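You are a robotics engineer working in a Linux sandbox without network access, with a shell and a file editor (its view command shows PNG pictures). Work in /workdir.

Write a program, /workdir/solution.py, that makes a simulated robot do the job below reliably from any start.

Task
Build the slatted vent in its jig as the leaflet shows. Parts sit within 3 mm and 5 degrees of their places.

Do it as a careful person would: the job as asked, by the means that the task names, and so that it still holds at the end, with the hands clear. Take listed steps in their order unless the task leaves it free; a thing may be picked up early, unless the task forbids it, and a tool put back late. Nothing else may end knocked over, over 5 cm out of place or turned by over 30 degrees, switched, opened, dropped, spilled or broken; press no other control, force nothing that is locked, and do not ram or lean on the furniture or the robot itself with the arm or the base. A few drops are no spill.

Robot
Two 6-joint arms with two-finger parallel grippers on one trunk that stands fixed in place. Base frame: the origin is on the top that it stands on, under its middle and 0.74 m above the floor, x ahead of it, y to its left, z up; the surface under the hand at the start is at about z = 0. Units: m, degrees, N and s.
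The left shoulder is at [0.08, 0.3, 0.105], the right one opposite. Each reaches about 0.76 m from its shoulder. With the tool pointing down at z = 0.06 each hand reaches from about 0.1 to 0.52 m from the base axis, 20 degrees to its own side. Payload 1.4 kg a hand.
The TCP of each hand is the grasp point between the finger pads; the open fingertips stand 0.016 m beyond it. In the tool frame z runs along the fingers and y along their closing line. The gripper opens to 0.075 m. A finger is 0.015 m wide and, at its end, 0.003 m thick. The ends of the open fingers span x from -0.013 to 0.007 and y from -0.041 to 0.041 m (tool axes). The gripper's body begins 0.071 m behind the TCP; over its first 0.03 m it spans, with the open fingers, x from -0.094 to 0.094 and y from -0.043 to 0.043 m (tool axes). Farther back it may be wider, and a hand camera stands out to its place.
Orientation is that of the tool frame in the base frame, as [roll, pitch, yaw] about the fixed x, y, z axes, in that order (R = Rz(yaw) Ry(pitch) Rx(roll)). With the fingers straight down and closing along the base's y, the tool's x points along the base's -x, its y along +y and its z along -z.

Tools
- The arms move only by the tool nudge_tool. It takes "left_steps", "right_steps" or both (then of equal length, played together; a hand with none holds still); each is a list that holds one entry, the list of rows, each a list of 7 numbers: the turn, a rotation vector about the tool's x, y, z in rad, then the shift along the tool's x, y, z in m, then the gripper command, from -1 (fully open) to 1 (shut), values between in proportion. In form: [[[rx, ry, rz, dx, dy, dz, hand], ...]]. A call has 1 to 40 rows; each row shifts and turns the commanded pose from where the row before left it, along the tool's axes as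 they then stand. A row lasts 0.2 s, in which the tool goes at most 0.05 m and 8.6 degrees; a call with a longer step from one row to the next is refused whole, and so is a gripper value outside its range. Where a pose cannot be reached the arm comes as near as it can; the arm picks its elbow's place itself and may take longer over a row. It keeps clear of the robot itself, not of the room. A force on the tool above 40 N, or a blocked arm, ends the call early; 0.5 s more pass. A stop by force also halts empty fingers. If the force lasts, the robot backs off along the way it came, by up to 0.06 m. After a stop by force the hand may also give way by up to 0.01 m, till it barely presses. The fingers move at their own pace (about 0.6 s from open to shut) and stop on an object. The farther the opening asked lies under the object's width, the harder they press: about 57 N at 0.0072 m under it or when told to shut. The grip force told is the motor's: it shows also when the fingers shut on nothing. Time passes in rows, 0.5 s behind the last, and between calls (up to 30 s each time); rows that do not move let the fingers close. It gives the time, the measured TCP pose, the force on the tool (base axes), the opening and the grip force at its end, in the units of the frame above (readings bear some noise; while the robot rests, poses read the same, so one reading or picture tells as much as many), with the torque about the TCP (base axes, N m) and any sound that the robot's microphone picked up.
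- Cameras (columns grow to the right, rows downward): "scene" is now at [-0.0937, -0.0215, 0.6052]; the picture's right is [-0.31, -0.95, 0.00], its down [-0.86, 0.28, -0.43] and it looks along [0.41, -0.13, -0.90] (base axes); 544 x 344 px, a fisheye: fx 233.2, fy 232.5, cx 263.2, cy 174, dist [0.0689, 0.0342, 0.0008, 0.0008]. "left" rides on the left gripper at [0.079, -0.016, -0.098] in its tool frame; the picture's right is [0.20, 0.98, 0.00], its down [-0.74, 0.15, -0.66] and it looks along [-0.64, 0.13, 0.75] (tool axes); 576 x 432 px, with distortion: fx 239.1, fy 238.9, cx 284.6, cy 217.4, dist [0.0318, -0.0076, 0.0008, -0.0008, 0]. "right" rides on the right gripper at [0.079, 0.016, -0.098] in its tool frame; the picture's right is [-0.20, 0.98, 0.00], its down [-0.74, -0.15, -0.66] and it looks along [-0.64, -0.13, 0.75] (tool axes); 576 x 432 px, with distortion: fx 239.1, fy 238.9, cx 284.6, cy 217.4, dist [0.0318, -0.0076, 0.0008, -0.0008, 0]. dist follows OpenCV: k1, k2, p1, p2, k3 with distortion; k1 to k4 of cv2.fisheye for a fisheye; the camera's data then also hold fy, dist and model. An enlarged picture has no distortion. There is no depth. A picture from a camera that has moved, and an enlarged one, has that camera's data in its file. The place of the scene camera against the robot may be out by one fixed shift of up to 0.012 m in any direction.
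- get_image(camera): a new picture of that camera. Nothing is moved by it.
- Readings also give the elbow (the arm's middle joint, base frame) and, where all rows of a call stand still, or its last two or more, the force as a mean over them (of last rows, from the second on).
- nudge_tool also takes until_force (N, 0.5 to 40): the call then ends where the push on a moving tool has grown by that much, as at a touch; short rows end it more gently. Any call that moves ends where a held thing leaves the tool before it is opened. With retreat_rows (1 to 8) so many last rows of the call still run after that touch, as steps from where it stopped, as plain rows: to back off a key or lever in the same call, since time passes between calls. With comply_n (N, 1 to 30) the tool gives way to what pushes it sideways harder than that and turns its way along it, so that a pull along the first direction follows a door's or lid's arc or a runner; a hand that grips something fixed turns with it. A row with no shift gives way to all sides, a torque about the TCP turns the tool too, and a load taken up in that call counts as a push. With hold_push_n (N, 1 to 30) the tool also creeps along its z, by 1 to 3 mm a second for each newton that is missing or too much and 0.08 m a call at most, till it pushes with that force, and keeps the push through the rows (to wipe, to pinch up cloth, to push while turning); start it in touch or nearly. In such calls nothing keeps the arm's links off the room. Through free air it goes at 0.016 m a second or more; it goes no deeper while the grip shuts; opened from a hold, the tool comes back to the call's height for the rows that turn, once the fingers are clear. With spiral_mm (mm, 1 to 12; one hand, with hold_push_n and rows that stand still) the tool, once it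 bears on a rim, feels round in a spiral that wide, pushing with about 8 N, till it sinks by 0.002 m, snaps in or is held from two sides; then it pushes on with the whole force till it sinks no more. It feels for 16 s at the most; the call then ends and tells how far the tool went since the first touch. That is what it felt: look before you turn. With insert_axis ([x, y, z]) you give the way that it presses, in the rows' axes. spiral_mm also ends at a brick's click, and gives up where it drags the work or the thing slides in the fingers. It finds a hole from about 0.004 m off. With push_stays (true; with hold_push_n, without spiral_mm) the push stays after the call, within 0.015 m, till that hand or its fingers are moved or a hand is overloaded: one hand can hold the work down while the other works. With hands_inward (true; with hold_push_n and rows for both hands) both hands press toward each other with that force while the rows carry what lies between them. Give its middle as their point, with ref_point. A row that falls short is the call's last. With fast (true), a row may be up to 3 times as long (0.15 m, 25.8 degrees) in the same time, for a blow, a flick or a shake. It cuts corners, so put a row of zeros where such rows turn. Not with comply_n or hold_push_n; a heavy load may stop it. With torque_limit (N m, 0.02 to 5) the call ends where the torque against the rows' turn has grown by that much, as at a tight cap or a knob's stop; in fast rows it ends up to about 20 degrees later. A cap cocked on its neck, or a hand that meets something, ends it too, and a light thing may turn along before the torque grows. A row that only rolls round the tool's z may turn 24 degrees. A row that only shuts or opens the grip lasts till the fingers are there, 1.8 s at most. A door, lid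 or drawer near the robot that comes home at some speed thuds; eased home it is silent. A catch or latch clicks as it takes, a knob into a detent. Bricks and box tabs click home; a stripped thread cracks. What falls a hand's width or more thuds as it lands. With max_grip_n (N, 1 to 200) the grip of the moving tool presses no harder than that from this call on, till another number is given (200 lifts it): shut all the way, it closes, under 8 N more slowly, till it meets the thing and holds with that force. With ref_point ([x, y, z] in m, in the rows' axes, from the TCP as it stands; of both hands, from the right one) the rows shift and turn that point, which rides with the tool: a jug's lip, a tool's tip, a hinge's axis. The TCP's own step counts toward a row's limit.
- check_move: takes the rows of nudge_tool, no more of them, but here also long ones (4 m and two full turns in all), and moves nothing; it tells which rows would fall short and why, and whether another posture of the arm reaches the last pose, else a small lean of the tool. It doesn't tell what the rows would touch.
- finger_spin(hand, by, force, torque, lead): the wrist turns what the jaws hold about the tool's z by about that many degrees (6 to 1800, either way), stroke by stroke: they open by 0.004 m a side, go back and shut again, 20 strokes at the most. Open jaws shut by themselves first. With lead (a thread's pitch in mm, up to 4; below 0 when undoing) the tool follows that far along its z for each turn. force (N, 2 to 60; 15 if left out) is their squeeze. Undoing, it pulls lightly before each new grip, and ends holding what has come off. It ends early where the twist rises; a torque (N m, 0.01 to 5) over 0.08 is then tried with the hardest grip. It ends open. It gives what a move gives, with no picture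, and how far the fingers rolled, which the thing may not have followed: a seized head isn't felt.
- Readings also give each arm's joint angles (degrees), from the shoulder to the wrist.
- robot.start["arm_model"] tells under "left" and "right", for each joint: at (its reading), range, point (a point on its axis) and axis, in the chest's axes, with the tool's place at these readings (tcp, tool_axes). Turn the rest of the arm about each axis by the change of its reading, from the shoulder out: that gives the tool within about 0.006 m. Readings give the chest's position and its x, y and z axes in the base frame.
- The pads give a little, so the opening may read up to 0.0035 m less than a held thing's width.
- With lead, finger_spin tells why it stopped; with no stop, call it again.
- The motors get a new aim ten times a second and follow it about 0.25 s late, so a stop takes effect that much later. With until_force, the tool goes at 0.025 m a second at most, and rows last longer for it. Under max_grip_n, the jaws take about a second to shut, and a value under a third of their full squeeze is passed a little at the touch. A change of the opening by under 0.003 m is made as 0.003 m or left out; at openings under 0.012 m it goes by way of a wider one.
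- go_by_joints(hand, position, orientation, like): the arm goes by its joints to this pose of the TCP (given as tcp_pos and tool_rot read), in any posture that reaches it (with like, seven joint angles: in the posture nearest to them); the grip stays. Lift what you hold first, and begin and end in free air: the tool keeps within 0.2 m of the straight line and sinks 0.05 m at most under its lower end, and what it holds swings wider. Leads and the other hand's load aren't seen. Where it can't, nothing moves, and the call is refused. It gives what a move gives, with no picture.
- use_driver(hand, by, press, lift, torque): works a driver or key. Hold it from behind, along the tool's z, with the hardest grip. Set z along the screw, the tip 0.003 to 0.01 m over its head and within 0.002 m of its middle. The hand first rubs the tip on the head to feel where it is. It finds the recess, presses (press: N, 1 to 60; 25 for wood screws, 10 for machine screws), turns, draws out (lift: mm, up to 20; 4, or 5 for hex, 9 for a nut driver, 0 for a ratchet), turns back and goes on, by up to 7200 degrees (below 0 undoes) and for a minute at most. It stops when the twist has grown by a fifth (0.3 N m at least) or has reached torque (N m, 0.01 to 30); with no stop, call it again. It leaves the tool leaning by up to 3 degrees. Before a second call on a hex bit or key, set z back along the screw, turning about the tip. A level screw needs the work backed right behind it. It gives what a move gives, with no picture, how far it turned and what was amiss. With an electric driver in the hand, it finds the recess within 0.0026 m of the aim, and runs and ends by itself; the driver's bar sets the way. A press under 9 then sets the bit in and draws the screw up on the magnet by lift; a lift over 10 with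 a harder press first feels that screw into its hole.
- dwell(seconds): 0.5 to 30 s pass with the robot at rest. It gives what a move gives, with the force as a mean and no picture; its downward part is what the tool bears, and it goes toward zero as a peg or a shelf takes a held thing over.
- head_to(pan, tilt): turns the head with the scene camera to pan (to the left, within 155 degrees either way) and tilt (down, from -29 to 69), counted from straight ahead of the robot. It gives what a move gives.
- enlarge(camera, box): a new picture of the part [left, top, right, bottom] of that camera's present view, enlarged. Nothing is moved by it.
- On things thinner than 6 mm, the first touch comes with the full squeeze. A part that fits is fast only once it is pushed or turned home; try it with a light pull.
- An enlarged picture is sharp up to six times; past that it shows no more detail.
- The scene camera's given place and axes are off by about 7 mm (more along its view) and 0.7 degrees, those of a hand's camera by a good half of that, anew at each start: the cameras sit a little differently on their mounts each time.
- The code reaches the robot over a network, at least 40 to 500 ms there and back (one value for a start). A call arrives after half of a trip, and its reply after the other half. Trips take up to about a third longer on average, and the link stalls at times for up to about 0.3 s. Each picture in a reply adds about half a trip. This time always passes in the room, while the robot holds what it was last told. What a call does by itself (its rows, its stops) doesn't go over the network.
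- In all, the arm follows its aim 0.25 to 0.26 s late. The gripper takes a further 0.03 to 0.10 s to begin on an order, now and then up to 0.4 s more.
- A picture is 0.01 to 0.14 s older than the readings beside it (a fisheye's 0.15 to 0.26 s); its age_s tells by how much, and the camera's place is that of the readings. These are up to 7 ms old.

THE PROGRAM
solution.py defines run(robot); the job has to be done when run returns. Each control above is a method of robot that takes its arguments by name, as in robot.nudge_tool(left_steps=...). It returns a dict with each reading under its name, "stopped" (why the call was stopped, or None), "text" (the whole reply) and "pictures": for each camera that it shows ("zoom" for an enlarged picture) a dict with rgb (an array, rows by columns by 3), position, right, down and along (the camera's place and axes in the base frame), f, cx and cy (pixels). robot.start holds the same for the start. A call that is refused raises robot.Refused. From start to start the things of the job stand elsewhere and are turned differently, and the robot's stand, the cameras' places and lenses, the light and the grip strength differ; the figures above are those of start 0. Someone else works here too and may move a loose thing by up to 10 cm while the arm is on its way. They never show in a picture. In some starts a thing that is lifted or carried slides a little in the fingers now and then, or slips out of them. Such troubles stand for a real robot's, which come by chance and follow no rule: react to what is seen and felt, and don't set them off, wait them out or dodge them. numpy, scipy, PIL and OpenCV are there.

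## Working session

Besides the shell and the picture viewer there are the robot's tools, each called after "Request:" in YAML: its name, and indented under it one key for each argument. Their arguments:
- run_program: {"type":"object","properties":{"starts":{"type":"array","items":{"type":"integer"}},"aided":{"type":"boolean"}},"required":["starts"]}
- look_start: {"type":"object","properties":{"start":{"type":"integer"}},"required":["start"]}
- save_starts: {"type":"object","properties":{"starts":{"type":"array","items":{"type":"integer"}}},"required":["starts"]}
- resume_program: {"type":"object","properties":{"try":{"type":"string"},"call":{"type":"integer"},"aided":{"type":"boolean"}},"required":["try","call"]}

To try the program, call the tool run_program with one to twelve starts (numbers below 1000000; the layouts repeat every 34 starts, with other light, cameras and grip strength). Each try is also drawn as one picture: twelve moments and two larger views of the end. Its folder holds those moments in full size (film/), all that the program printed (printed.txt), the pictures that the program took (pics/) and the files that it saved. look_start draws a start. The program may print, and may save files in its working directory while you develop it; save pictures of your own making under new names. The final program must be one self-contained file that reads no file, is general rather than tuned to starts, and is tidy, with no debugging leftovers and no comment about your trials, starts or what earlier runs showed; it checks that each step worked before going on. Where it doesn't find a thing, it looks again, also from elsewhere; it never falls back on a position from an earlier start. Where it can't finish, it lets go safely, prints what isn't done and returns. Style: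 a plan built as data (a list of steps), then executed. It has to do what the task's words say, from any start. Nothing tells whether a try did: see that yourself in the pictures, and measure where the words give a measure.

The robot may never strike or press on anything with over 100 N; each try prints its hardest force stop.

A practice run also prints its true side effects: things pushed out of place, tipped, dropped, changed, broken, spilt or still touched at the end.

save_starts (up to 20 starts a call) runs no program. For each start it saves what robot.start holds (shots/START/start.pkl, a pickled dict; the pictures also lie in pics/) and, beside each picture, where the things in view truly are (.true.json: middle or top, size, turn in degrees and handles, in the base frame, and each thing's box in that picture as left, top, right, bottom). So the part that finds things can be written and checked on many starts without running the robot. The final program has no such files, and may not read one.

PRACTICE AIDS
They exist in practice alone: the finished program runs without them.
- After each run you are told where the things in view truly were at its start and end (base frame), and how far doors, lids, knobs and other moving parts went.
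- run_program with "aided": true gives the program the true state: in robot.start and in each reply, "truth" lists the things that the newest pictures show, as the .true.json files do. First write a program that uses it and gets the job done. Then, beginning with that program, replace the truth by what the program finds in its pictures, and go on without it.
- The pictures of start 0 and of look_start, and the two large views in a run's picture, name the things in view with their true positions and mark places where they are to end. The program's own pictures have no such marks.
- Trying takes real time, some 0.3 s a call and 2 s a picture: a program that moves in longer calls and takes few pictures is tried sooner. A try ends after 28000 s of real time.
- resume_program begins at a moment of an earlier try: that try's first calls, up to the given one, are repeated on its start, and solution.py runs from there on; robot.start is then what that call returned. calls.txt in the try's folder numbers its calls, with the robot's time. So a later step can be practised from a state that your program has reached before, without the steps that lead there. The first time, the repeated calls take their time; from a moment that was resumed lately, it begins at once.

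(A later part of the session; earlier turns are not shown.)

View /workdir/pics/m2.png

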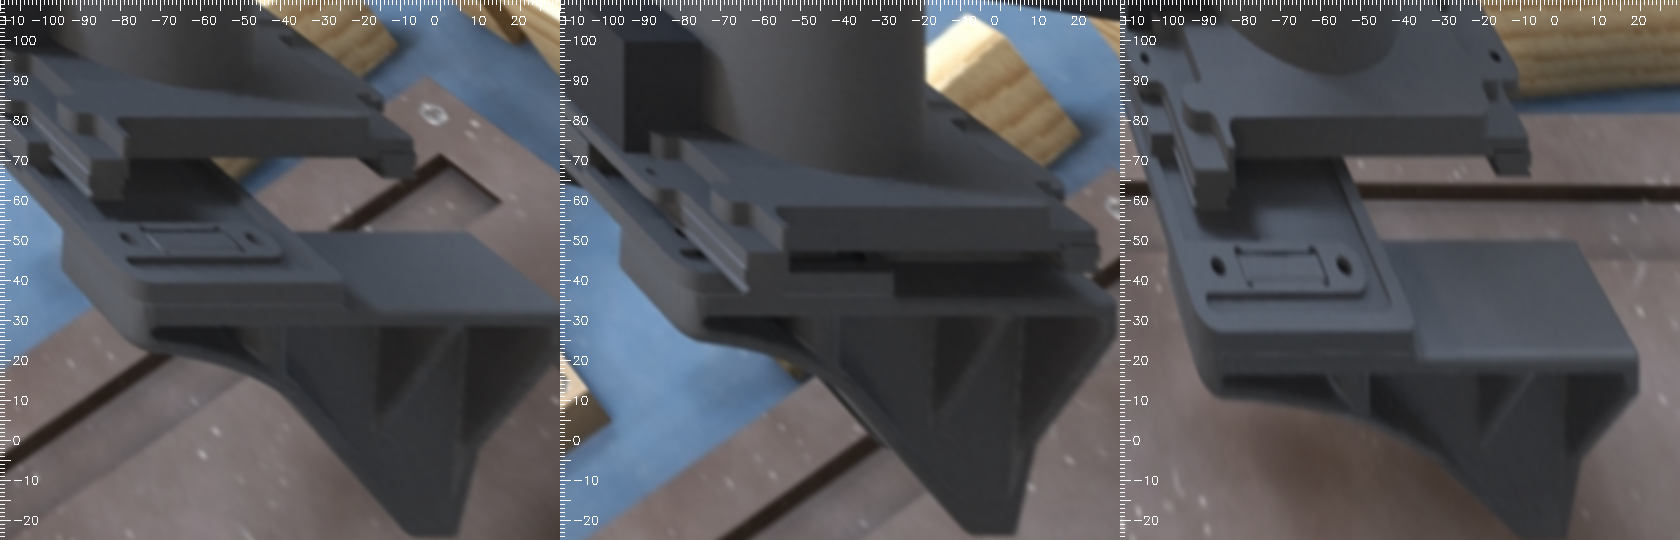

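View /workdir/pics/m3.png

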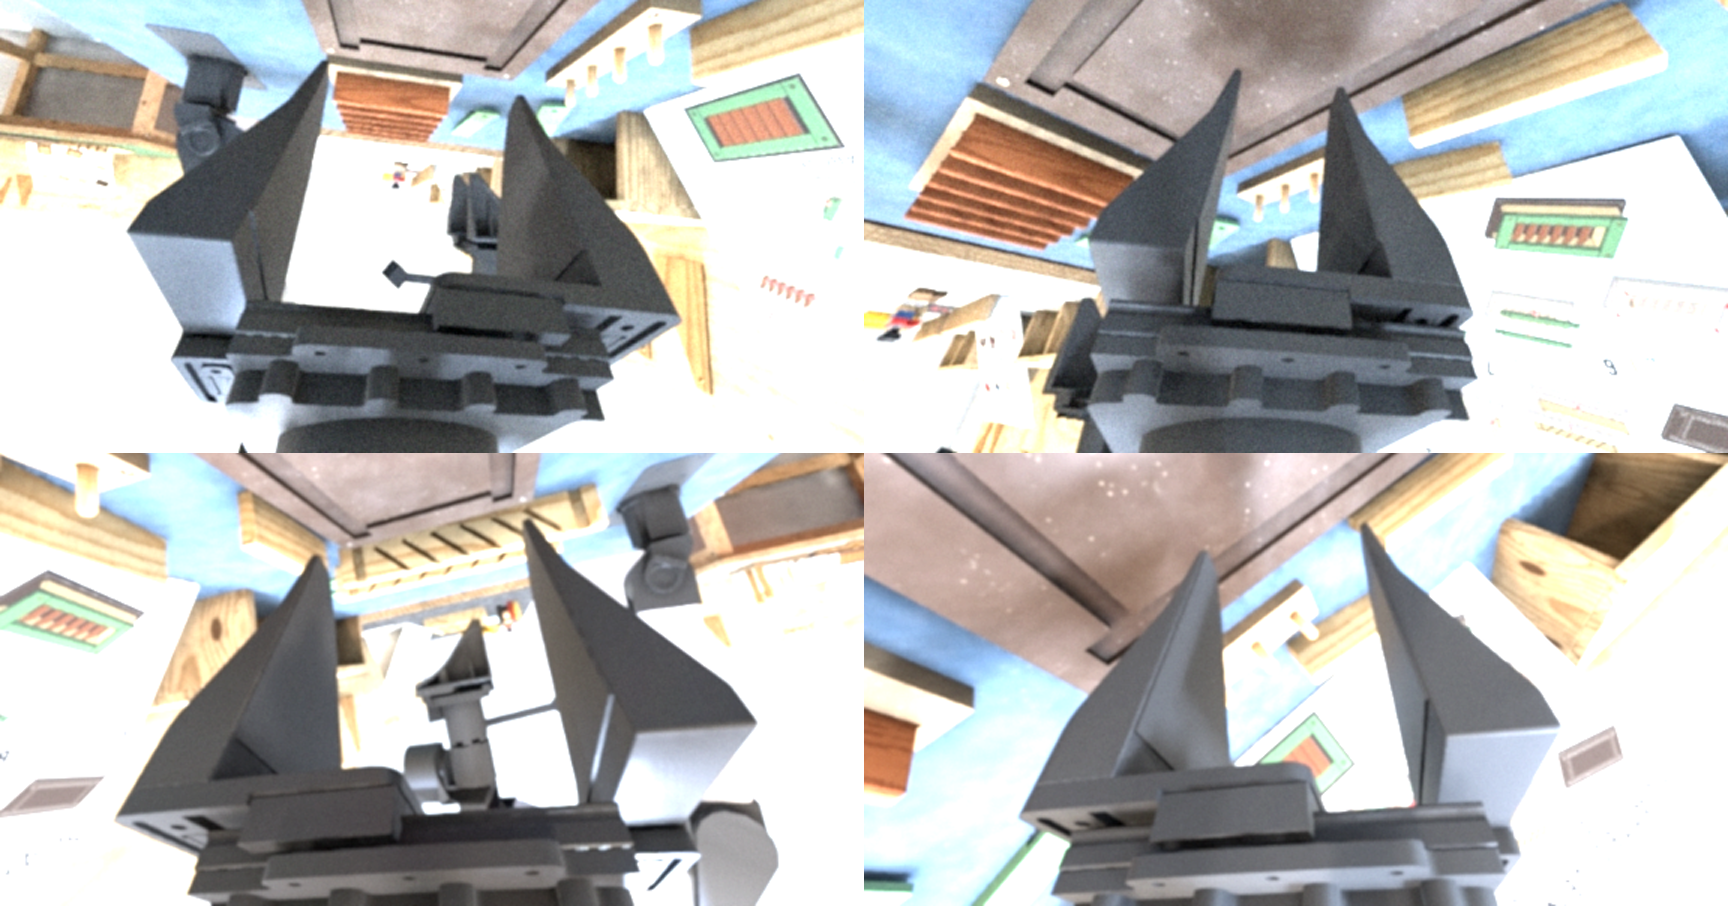

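```bash
cd /workdir && ls && ls src runs && wc -l src/*.py && cat src/a_geom.py
```

```text
pics
runs
shots
solution.py
src
start0
runs:
001_start0
003_start0
004_start0
005_start0
006_start0
007_start0
007_start1

src:
__pycache__
a_geom.py
b_parts.py
c_see.py
d_kin.py
dev.py
kin0.py
mont.py
xl2.py
xlib.py
  184 src/a_geom.py
   16 src/b_parts.py
  267 src/c_see.py
   55 src/d_kin.py
   29 src/dev.py
   21 src/kin0.py
   14 src/mont.py
   45 src/xl2.py
   44 src/xlib.py
  675 total
"""Builds the slatted vent in its jig: jambs, end boards, slats, dowels, long and short facings.

Everything on the bench is a polyhedral model whose pose is fitted to edges in the pictures.
The same fits tell where the hands truly are, so each part is steered by sight to its seat.
"""
import itertools
from collections import namedtuple

import cv2
import numpy as np
from scipy.spatial import ConvexHull
from scipy.spatial.transform import Rotation

MM = 1e-3
DEG = np.pi / 180
HANDS = ("left", "right")


# ---------------------------------------------------------------- poses

def pose(position=(0, 0, 0), rotation=None):
    T = np.eye(4)
    T[:3, 3] = position
    if rotation is not None:
        T[:3, :3] = rotation
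    return T


def turn(vector):
    return cv2.Rodrigues(np.array(vector, float))[0]


def turn_of(R):
    return Rotation.from_matrix(R[:3, :3]).as_rotvec()


def rot(axis, degrees):
    """A turn about the x, y or z axis, as a pose."""
    return pose(rotation=turn(np.eye(3)["xyz".index(axis)] * degrees * DEG))


def inv(T):
    return pose(-T[:3, :3].T @ T[:3, 3], T[:3, :3].T)


def apply(T, points):
    return np.asarray(points) @ T[:3, :3].T + T[:3, 3]


def step_pose(six):
    """The pose of a step given as shift and rotation vector."""
    return pose(six[:3], turn(six[3:]))


def step_between(A, B):
    """The step from A to B, in A's axes."""
    D = inv(A) @ B
    return np.r_[D[:3, 3], turn_of(D)]


def apart(A, B):
    """Distance and angle between two poses."""
    step = step_between(A, B)
    return np.linalg.norm(step[:3]), np.linalg.norm(step[3:])


def blend(A, B, share):
    return A @ step_pose(step_between(A, B) * share)


def shifted(T, offset):
    return pose(offset) @ T


def unit(vectors):
    vectors = np.asarray(vectors, float)
    return vectors / (np.linalg.norm(vectors, axis=-1, keepdims=True) + 1e-12)


def spread(mm, degrees):
    """Covariance of a pose from standard deviations (one each, or one for every axis)."""
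    return np.diag(np.r_[np.ones(3) * mm * MM, np.ones(3) * degrees * DEG] ** 2 + 1e-14)


# ---------------------------------------------------------------- shapes

def box(xs, ys, zs):
    return np.array(list(itertools.product(xs, ys, zs)), float)


def prism(outline, axis, span):
    """An outline in the other two axes, drawn out along the given one."""
    return np.array([np.insert(np.array(p, float), axis, s) for p in outline for s in span])


def eased_box(half, ease):
    """A box with its edges broken by the given amount."""
    half = np.array(half, float)
    return np.vstack([box(*[(-h, h) for h in half - ease * (1 - np.eye(3)[k])]) for k in range(3)])


class Convex:
    """A convex solid: its corners, its face planes and its edges."""

    def __init__(self, corners):
        hull = ConvexHull(corners)
        self.corners = corners[hull.vertices]
        _, first, face = np.unique(hull.equations.round(6) + 0.0, axis=0,
                                   return_index=True, return_inverse=True)
        self.planes = hull.equations[first]
        face = face.ravel()
        self.edges = []
        for i, neighbours in enumerate(hull.neighbors):
            for k, j in enumerate(neighbours):
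                if i < j and face[i] != face[j]:
                    a, b = corners[np.delete(hull.simplices[i], k)]
                    self.edges.append((a, b, hull.equations[i, :3], hull.equations[j, :3]))


class Shape:
    """A union of convex solids (given in mm), with sample points along its true edges."""

    def __init__(self, solids, colour, holes=(), pitch=4.0):
        self.solids = [Convex(np.array(s, float) * MM) for s in solids]
        self.colour = colour
        self.corners = np.vstack([s.corners for s in self.solids])
        self.low, self.high = self.corners.min(0), self.corners.max(0)
        self.planes = np.vstack([s.planes for s in self.solids])
        self.first_plane = np.cumsum([0] + [len(s.planes) for s in self.solids[:-1]])
        rows = np.vstack([self._sample_edge(*edge, pitch * MM)
                          for solid in self.solids for edge in solid.edges])
        rows = self._true_edges(rows)
        self.is_rim = np.r_[np.zeros(len(rows), bool), np.ones(12 * len(holes), bool)]
        rows = np.vstack([rows] + [self._sample_rim(*hole) for hole in holes])
        self.points, self.reach, self.side_a, self.side_b = np.split(rows, 4, axis=1)
        self.is_smooth = (self.side_a * self.side_b).sum(1) > np.cos(33 * DEG)

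    @staticmethod
    def _sample_edge(a, b, side_a, side_b, pitch):
        length = np.linalg.norm(b - a)
        if length < 0.9 * MM:
            return np.zeros((0, 12))
        count = int(np.ceil(length / (pitch * (1 + length / 0.3))))
        points = a + np.outer((np.arange(count) + 0.5) / count, b - a)
        return np.c_[points, np.tile(np.r_[(b - a) / count / 2, side_a, side_b], (count, 1))]

    @staticmethod
    def _sample_rim(centre, radius, up):
        angles = np.arange(12) * 30 * DEG
        out = np.c_[np.cos(angles), np.sin(angles), np.zeros(12)]
        return np.c_[(np.array(centre) + out * radius) * MM, np.cross([0, 0, 1], out) * 0.6 * MM,
                     np.tile([0, 0, up], (12, 1)), -out]

    def _true_edges(self, rows):
        """Drops the samples on seams and in hollow corners, where solids meet."""
        if len(self.solids) == 1:
            return rows
        angles = (np.arange(16) + 0.5) * np.pi / 8
        u = rows[:, 6:9]
        v = np.cross(unit(rows[:, 3:6]), u)
        ring = rows[:, None, :3] + 0.05 * MM * (np.cos(angles)[:, None] * u[:, None]
                                                + np.sin(angles)[:, None] * v[:, None])
        filled = (self.depth(ring.reshape(-1, 3)) < 0).reshape(-1, 16).sum(1)
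        return rows[filled < 8]

    def depth(self, points):
        """About the distance of points from the shape; negative inside."""
        heights = points @ self.planes[:, :3].T + self.planes[:, 3]
        return np.maximum.reduceat(heights, self.first_plane, axis=1).min(1)

    def cast(self, origin, rays):
        """How many ray lengths from the origin each ray first meets the shape (inf if never)."""
        found = np.full(len(rays), np.inf)
        with np.errstate(divide="ignore", invalid="ignore"):
            t1, t2 = (self.low - origin) / rays, (self.high - origin) / rays
            leave = np.maximum(t1, t2).min(1)
            near = np.flatnonzero((np.minimum(t1, t2).max(1) <= leave) & (leave > 0))
            if len(near):
                slope = rays[near] @ self.planes[:, :3].T + 1e-15
                t = -(self.planes[:, :3] @ origin + self.planes[:, 3]) / slope
                enter = np.maximum.reduceat(np.where(slope < 0, t, -np.inf), self.first_plane, axis=1)
                leave = np.minimum.reduceat(np.where(slope > 0, t, np.inf), self.first_plane, axis=1)
                found[near] = np.where((enter < leave) & (enter > 0), enter, np.inf).min(1)
        return found
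```

```bash
cd /workdir && cat src/b_parts.py src/c_see.py src/d_kin.py
```

```text
# ---------------------------------------------------------------- the kit, in mm

COLOURS = {"bench": (90, 125, 165), "pine": (215, 185, 135), "green": (125, 175, 135), "cedar": (145, 80, 55),
           "jig": (110, 97, 100), "holder": (150, 128, 100), "robot": (55, 57, 63)}
D=dict(jx=99,jy=165.3,jh=16,jd=6,go=78.7,gi=59.7,gl=146.5,ei=115.8,eo=129.7)

def jig_shape(D=D):
    jx,jy,h,d,go,gi,gl,ei,eo=[D[k] for k in 'jx jy jh jd go gi gl ei eo'.split()]
    top=(h-d,h)
    solids=[box((-jx,jx),(-jy,jy),(0,h-d)),box((-gi,gi),(-ei,ei),top)]
    for s in (-1,1):
        solids+=[box((s*go,s*jx),(-jy,jy),top),box((-go,go),(s*gl,s*jy),top),box((-gi,gi),(s*eo,s*gl),top)]
    return Shape(solids,'jig')
def plain(size,col): return Shape([box(*[(-s/2,s/2) for s in size])],col)


# ---------------------------------------------------------------- seeing

class Frame:
    """A pose in a parent frame, with the covariance of what is known about it."""

    def __init__(self, T, parent=None, cov=None):
        self.T, self.parent = T, parent
        self.cov = spread(0, 0) if cov is None else cov

    @property
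    def world(self):
        return self.T if self.parent is None else self.parent.world @ self.T

    def chain(self):
        return [self] + (self.parent.chain() if self.parent else [])


class Body(Frame):
    """A shape at a frame. One that is not exact only hides what lies behind it."""

    def __init__(self, name, shape, T, parent=None, cov=None, exact=True):
        super().__init__(T, parent, cov)
        self.name, self.shape, self.exact = name, shape, exact


class View:
    """A picture and the frame of the camera that took it (x right, y down, z ahead)."""

    def __init__(self, picture, camera):
        self.camera = camera
        self.rgb = cv2.GaussianBlur(picture["rgb"].astype(np.float32), (0, 0), 0.7)
        self.size = np.array(self.rgb.shape[1::-1])
        self.lens = {key: value for key, value in picture.items() if key != "rgb"}

    def inside(self, pixels, margin=0):
        return ((pixels >= margin) & (pixels <= self.size - 1 - margin)).all(-1)


def camera_pose(picture):
    """The pose that the robot gives for a picture's camera."""
    axes = np.c_[picture["right"], picture["down"], picture["along"]]
    return pose(picture["position"], Rotation.from_matrix(axes).as_matrix())


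def project(lens, points):
    """Pixels of points given in the camera's axes."""
    xy = points[..., :2] / np.maximum(points[..., 2:], 1e-3)
    r2 = np.minimum((xy ** 2).sum(-1, keepdims=True), 1e4) + 1e-12
    if lens.get("model") == "fisheye":
        angle = np.arctan(np.sqrt(r2))
        xy = xy * angle * np.polyval(np.r_[lens["dist"][::-1], 1], angle ** 2) / np.sqrt(r2)
    elif lens.get("model") == "radial":
        k1, k2, p1, p2, k3 = lens["dist"]
        r2 = np.minimum(r2, 3.0)
        x, y = xy[..., :1], xy[..., 1:]
        xy = xy * (1 + r2 * (k1 + r2 * (k2 + r2 * k3))) + np.concatenate(
            [2 * p1 * x * y + p2 * (r2 + 2 * x * x), p1 * (r2 + 2 * y * y) + 2 * p2 * x * y], -1)
    return xy * [lens["f"], lens.get("fy", lens["f"])] + [lens["cx"], lens["cy"]] + PIXEL_SHIFT


PIXEL_SHIFT = -0.5


def sample(image, pixels):
    """The image's values at any array of pixel positions."""
    flat = pixels.reshape(-1, 2).astype(np.float32)
    padded = np.r_[flat, np.zeros((-len(flat) % 256, 2), np.float32)].reshape(-1, 256, 2)
    values = cv2.remap(image, padded, None, cv2.INTER_LINEAR, borderMode=cv2.BORDER_REPLICATE)
    return values.reshape(-1, *image.shape[2:])[:len(flat)].reshape(*pixels.shape[:-1], *image.shape[2:])


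def chroma(rgb):
    """Colour without brightness: red against blue, and green against both."""
    r, g, b = np.moveaxis(np.log(np.asarray(rgb, np.float32) + 12), -1, 0)
    return np.stack([r - b, 1.5 * (g - (r + b) / 2)], -1)


def first_hits(bodies, origin, rays):
    """For each ray the distance (in ray lengths) to the first body met, and that body's index."""
    nearest, which = np.full(len(rays), np.inf), np.full(len(rays), -1)
    for index, body in enumerate(bodies):
        back = inv(body.world)
        found = body.shape.cast(apply(back, origin), rays @ back[:3, :3].T)
        closer = found < nearest
        nearest[closer], which[closer] = found[closer], index
    return nearest, which


class Edges:
    """The edge samples of one body that one view should show, and the edges found near them."""

    def __init__(self, view, body, bodies, reach):
        self.view, self.body, self.reach = view, body, reach
        shape, T, C = body.shape, body.world, view.camera.world
        to_camera = inv(C) @ T
        eye = apply(inv(T), C[:3, 3])
        sight = unit(eye - shape.points)
        facing_a, facing_b = (sight * shape.side_a).sum(1), (sight * shape.side_b).sum(1)
        outline = (facing_a > 0) != (facing_b > 0)
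        keep = np.where(shape.is_rim, facing_a > 0.3, outline | (~shape.is_smooth & (facing_a > 0.1) & (facing_b > 0.1)))
        local = apply(to_camera, shape.points)
        pixels = project(view.lens, local)
        keep &= (local[:, 2] > 0.03) & (np.abs(local[:, :2]).max(1) < 2 * local[:, 2]) & view.inside(pixels, 4)
        along = project(view.lens, apply(to_camera, shape.points + shape.reach)) - pixels
        index = np.flatnonzero(keep & (np.linalg.norm(along, axis=1) > 0.25))
        rays = apply(T, shape.points[index]) - C[:3, 3]
        distance = np.linalg.norm(rays, axis=1)
        clear = first_hits(bodies, C[:3, 3], rays)[0] > 1 - 0.6 * MM / distance
        index, rays, distance = index[clear], rays[clear], distance[clear]

        normal = unit(along[index]) @ [[0, 1], [-1, 0]]
        aside = unit(np.cross(rays, shape.reach[index] @ T[:3, :3].T)) * (2.5 * distance / view.lens["f"])[:, None]
        towards = project(view.lens, (rays + aside) @ C[:3, :3]) - pixels[index]
        aside *= np.sign((towards * normal).sum(1))[:, None]
        behind, ahead = (first_hits(bodies, C[:3, 3], rays + s * aside)[1] for s in (-1, 1))
        exact = np.array([b.exact for b in bodies] + [True])
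        colours = chroma([COLOURS[b.shape.colour] for b in bodies] + [COLOURS["bench"]])
        usable = exact[behind] & exact[ahead]
        index = index[usable]
        self.count = len(index)
        self.points, self.pixels, self.normal = shape.points[index], pixels[index], normal[usable]
        self.is_outline = (behind != ahead)[usable]
        if self.count:
            inward = (project(view.lens, apply(to_camera, self.points + MM * shape.side_b[index])) - self.pixels)
            darker = np.sign((inward * self.normal).sum(1)) * shape.is_rim[index]
            self._search(along[index], (colours[ahead] - colours[behind])[usable], darker)

    def _search(self, along, contrast, darker):
        """Finds the likely edges across each sample: their offsets and their weights."""
        length = np.linalg.norm(along, axis=1, keepdims=True)
        taps = np.linspace(-1, 1, 5)[:, None, None] * (along * np.minimum(1, 7 / length))
        offsets = np.arange(-self.reach - 3, self.reach + 4)
        across = self.pixels[:, None] + offsets[:, None] * self.normal[:, None]
        profile = sample(self.view.rgb, across + taps[:, :, None]).mean(0)
        slope = np.linalg.norm(profile[:, 2:] - profile[:, :-2], axis=2)
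        before, here, after = slope[:, 1:-3], slope[:, 2:-2], slope[:, 3:-1]
        strength = here / (profile[:, 3:-3].mean(2) + 40)
        weight = strength ** 2 / (strength ** 2 + 0.12 ** 2)
        weight *= (here >= before) & (here > after) & self.view.inside(across[:, 3:-3], 1)

        tint = chroma(profile)
        change = (tint[:, 6:] + tint[:, 5:-1] - tint[:, 1:-5] - tint[:, :-6]) / 2
        size = np.linalg.norm(contrast, axis=1)[:, None]
        agrees = np.einsum("nkc,nc->nk", change, contrast) / (size ** 2 + 1e-9)
        weight *= np.where(size > 0.25, np.clip(agrees / 0.5, 0.03, 1),
                           0.7 / (1 + (np.linalg.norm(change, axis=2) / 0.35) ** 4))
        brighter = (profile[:, 5:-1] - profile[:, 1:-5]).sum(2) * darker[:, None] > 0
        weight *= ~brighter

        exact = offsets[3:-3] + 0.5 * (before - after) / np.minimum(before - 2 * here + after, -1e-6)
        best = np.argsort(-weight, axis=1)[:, :2 + self.reach // 4]
        self.weights = np.take_along_axis(weight, best, 1)
        self.offsets = np.clip(np.take_along_axis(exact, best, 1), -self.reach - 1, self.reach + 1)

    def linearise(self, frames):
        """How far each sample has moved across its edge, and how that changes with the frames."""
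        C = self.view.camera.world
        points = apply(self.body.world, self.points)
        local = apply(inv(C), points)
        probes = project(self.view.lens, local + np.r_[np.zeros((1, 3)), np.eye(3) * 1e-5][:, None])
        moved = ((probes - self.pixels) * self.normal).sum(2)
        gradient = (moved[1:] - moved[0]).T / 1e-5 @ C[:3, :3].T
        jacobian = np.zeros((self.count, 6 * len(frames)))
        for k, frame in enumerate(frames):
            sign = (frame in self.body.chain()) - (frame in self.view.camera.chain())
            if sign:
                F = frame.world
                jacobian[:, 6 * k:6 * k + 3] = sign * gradient @ F[:3, :3]
                jacobian[:, 6 * k + 3:6 * k + 6] = sign * np.cross(points - F[:3, 3], gradient) @ F[:3, :3]
        return moved[0], jacobian

    def support(self, width=1.5):
        """For each sample, how well an edge in the picture bears it out (0 to 1)."""
        moved = self.linearise([])[0]
        return (self.weights * np.exp(-0.5 * ((self.offsets - moved[:, None]) / width) ** 2)).max(1)


class Fit:
    """Moves the given frames till the edges of the watched bodies lie on edges in the views."""

    PIXEL_NOISE = 1.5
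    CLUTTER = 0.08

    def __init__(self, views, watched, bodies, frames):
        self.views, self.watched, self.bodies, self.frames = views, watched, bodies, frames
        self.prior = [frame.T.copy() for frame in frames]
        self.prior_cov = np.zeros((6 * len(frames),) * 2)
        for k, frame in enumerate(frames):
            self.prior_cov[6 * k:6 * k + 6, 6 * k:6 * k + 6] = frame.cov
        self.cov = self.prior_cov
        self.edges = []

    def run(self, reaches=(12, 5), search=False):
        for stage, reach in enumerate(reaches):
            found = [Edges(view, body, self.bodies, reach) for view in self.views for body in self.watched]
            self.edges = [e for e in found if e.count]
            if not self.edges or not self.frames:
                break
            widths = np.geomspace(max(reach / 2.5, 1.2), 1.0, 7)
            if search and stage == 0:
                self._search(reach)
                widths = np.geomspace(3.0, 1.2, 4)
            for width in widths:
                self._improve(width)
        return self

    def _stack(self):
        moved, jacobian = zip(*[e.linearise(self.frames) for e in self.edges])
        return (np.concatenate(moved), np.vstack(jacobian),
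                np.vstack([e.offsets for e in self.edges]), np.vstack([e.weights for e in self.edges]))

    def _move(self, step):
        for k, frame in enumerate(self.frames):
            frame.T = frame.T @ step_pose(step[6 * k:6 * k + 6])

    def _improve(self, width):
        moved, jacobian, offsets, weights = self._stack()
        gaps = offsets - moved[:, None]
        odds = weights * np.exp(-0.5 * (gaps / width) ** 2)
        share = odds / (odds.sum(1, keepdims=True) + self.CLUTTER) / max(width, self.PIXEL_NOISE) ** 2
        prior = np.linalg.inv(self.prior_cov)
        back = np.concatenate([step_between(f.T, T) for f, T in zip(self.frames, self.prior)])
        self.cov = np.linalg.inv(prior + jacobian.T @ (jacobian * share.sum(1)[:, None]))
        self._move(self.cov @ (prior @ back + jacobian.T @ (share * gaps).sum(1)))

    def _search(self, reach, tries=600):
        """A wide random search, so that the fit does not settle on a neighbouring edge."""
        _, jacobian, offsets, weights = self._stack()
        some = np.linspace(0, len(offsets) - 1, min(len(offsets), 500)).astype(int)
        root = np.linalg.cholesky(self.prior_cov)
        effect, offsets, weights = jacobian[some] @ root, offsets[some], weights[some]
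        grid = np.arange(-reach - 6, reach + 7)
        random = np.random.default_rng(0)
        steps = random.normal(size=(4 * tries, len(root)))
        steps[0] = 0
        scales, axes = np.linalg.eigh(effect.T @ effect / len(some))
        for width in np.geomspace(max(reach / 5, 2.5), 1.5, 6):
            table = (weights[:, :, None] * np.exp(-0.5 * ((offsets[:, :, None] - grid) / width) ** 2)).max(1)
            cells = np.clip(np.rint(steps @ effect.T).astype(int) - grid[0], 0, len(grid) - 1)
            score = table[np.arange(len(some)), cells].sum(1) - 0.5 * (steps ** 2).sum(1)
            best = steps[np.argsort(-score)[:tries // 20]]
            scatter = np.minimum(0.5, 0.5 * width / np.sqrt(np.maximum(scales, 1e-9)))
            steps = np.repeat(best, 20, axis=0) + random.normal(size=(tries, len(root))) * scatter @ axes.T
            steps[::20] = best
        self._move(root @ best[0])

    def support(self, body=None, view=None):
        """The mean support of a body's (or all) edges, and the number of samples behind it."""
        values = [e.support() for e in self.edges if body in (None, e.body) and view in (None, e.view)]
        values = np.concatenate(values) if values else np.zeros(0)
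        return (float(values.mean()) if len(values) else 0.0), len(values)

    def cov_of(self, frame):
        k = 6 * self.frames.index(frame)
        return self.cov[k:k + 6, k:k + 6]

    def keep(self):
        """Stores the narrowed covariances in the frames."""
        for frame in self.frames:
            frame.cov = self.cov_of(frame).copy()
        return self

    def undo(self):
        for frame, T in zip(self.frames, self.prior):
            frame.T = T.copy()


# ---------------------------------------------------------------- the arm's geometry

ARM_BASE = {"left": np.array([0.06, 0.3, 0.105]), "right": np.array([0.06, -0.3, 0.105])}
LINKS = np.array([[0, 0, 0], [0.02, 0, 0], [0, 0, 0.264], [-0.06, 0, 0.245], [0, 0, 0.074], [0, 0, 0]])
JOINT_AXES = np.eye(3)[[2, 1, 1, 1, 0, 2]]
WRIST_TO_TCP = np.array([0.044, 0, 0.1663])
JOINT_LOW = np.array([-148, -88, 2, -88, -88, -118]) * DEG
JOINT_HIGH = np.array([148, 118, 175, 88, 88, 118]) * DEG


def joints_from_reading(hand, reading):
    """The six joint angles in radians, counted alike for both arms."""
    angles = np.delete(reading, 2) - np.array([0, 0, 0, 0, 90, 0])
    mirror = -1 if hand == "left" else 1
    return angles * np.array([mirror, 1, 1, 1, mirror, mirror]) * DEG


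def link_poses(hand, joints):
    """The frames of the six links and of the tool."""
    T, frames = pose(ARM_BASE[hand]), []
    for link, axis, angle in zip(LINKS, JOINT_AXES, joints):
        T = T @ pose(link, turn(axis * angle))
        frames.append(T)
    return frames + [T @ pose(WRIST_TO_TCP)]


def tool_pose(hand, joints):
    return link_poses(hand, joints)[-1]


def solve_joints(hand, T):
    """The elbow-up joint angles for a tool pose, and their room to the nearest limit (rad, < 0: out of reach)."""
    wrist = T[:3, 3] - T[:3, :3] @ WRIST_TO_TCP - ARM_BASE[hand]
    swing = np.arctan2(wrist[1], wrist[0])
    R = turn((0, 0, -swing)) @ T[:3, :3]
    pitch = np.arctan2(R[0, 2], R[2, 2]) % (2 * np.pi)
    side = -np.arcsin(np.clip(R[1, 2], -1, 1))
    roll = np.arctan2(R[1, 0], R[1, 1])
    out = np.hypot(*wrist[:2]) - LINKS[1, 0] - LINKS[4, 2] * np.sin(pitch)
    up = wrist[2] - LINKS[4, 2] * np.cos(pitch)
    upper, fore = LINKS[2, 2], np.linalg.norm(LINKS[3])
    cosine = (out ** 2 + up ** 2 - upper ** 2 - fore ** 2) / (2 * upper * fore)
    bend = np.arccos(np.clip(cosine, -1, 1))
    shoulder = np.arctan2(out, up) - np.arctan2(fore * np.sin(bend), upper + fore * np.cos(bend))
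    elbow = bend - np.arctan2(LINKS[3, 0], LINKS[3, 2])
    joints = np.array([swing, shoulder, elbow, pitch - shoulder - elbow, side, roll])
    room = min((joints - JOINT_LOW).min(), (JOINT_HIGH - joints).min())
    return joints, min(room, (bend - 20 * DEG) / 3 - max(cosine - 1, 0))


def pointing_down(position, heading, lean=0.0, side=0.0):
    """A tool pose: the camera looks along the heading, and the fingers lean ahead and aside (degrees)."""
    return pose(position) @ rot("z", heading) @ rot("x", side) @ rot("y", 180 - lean)
```

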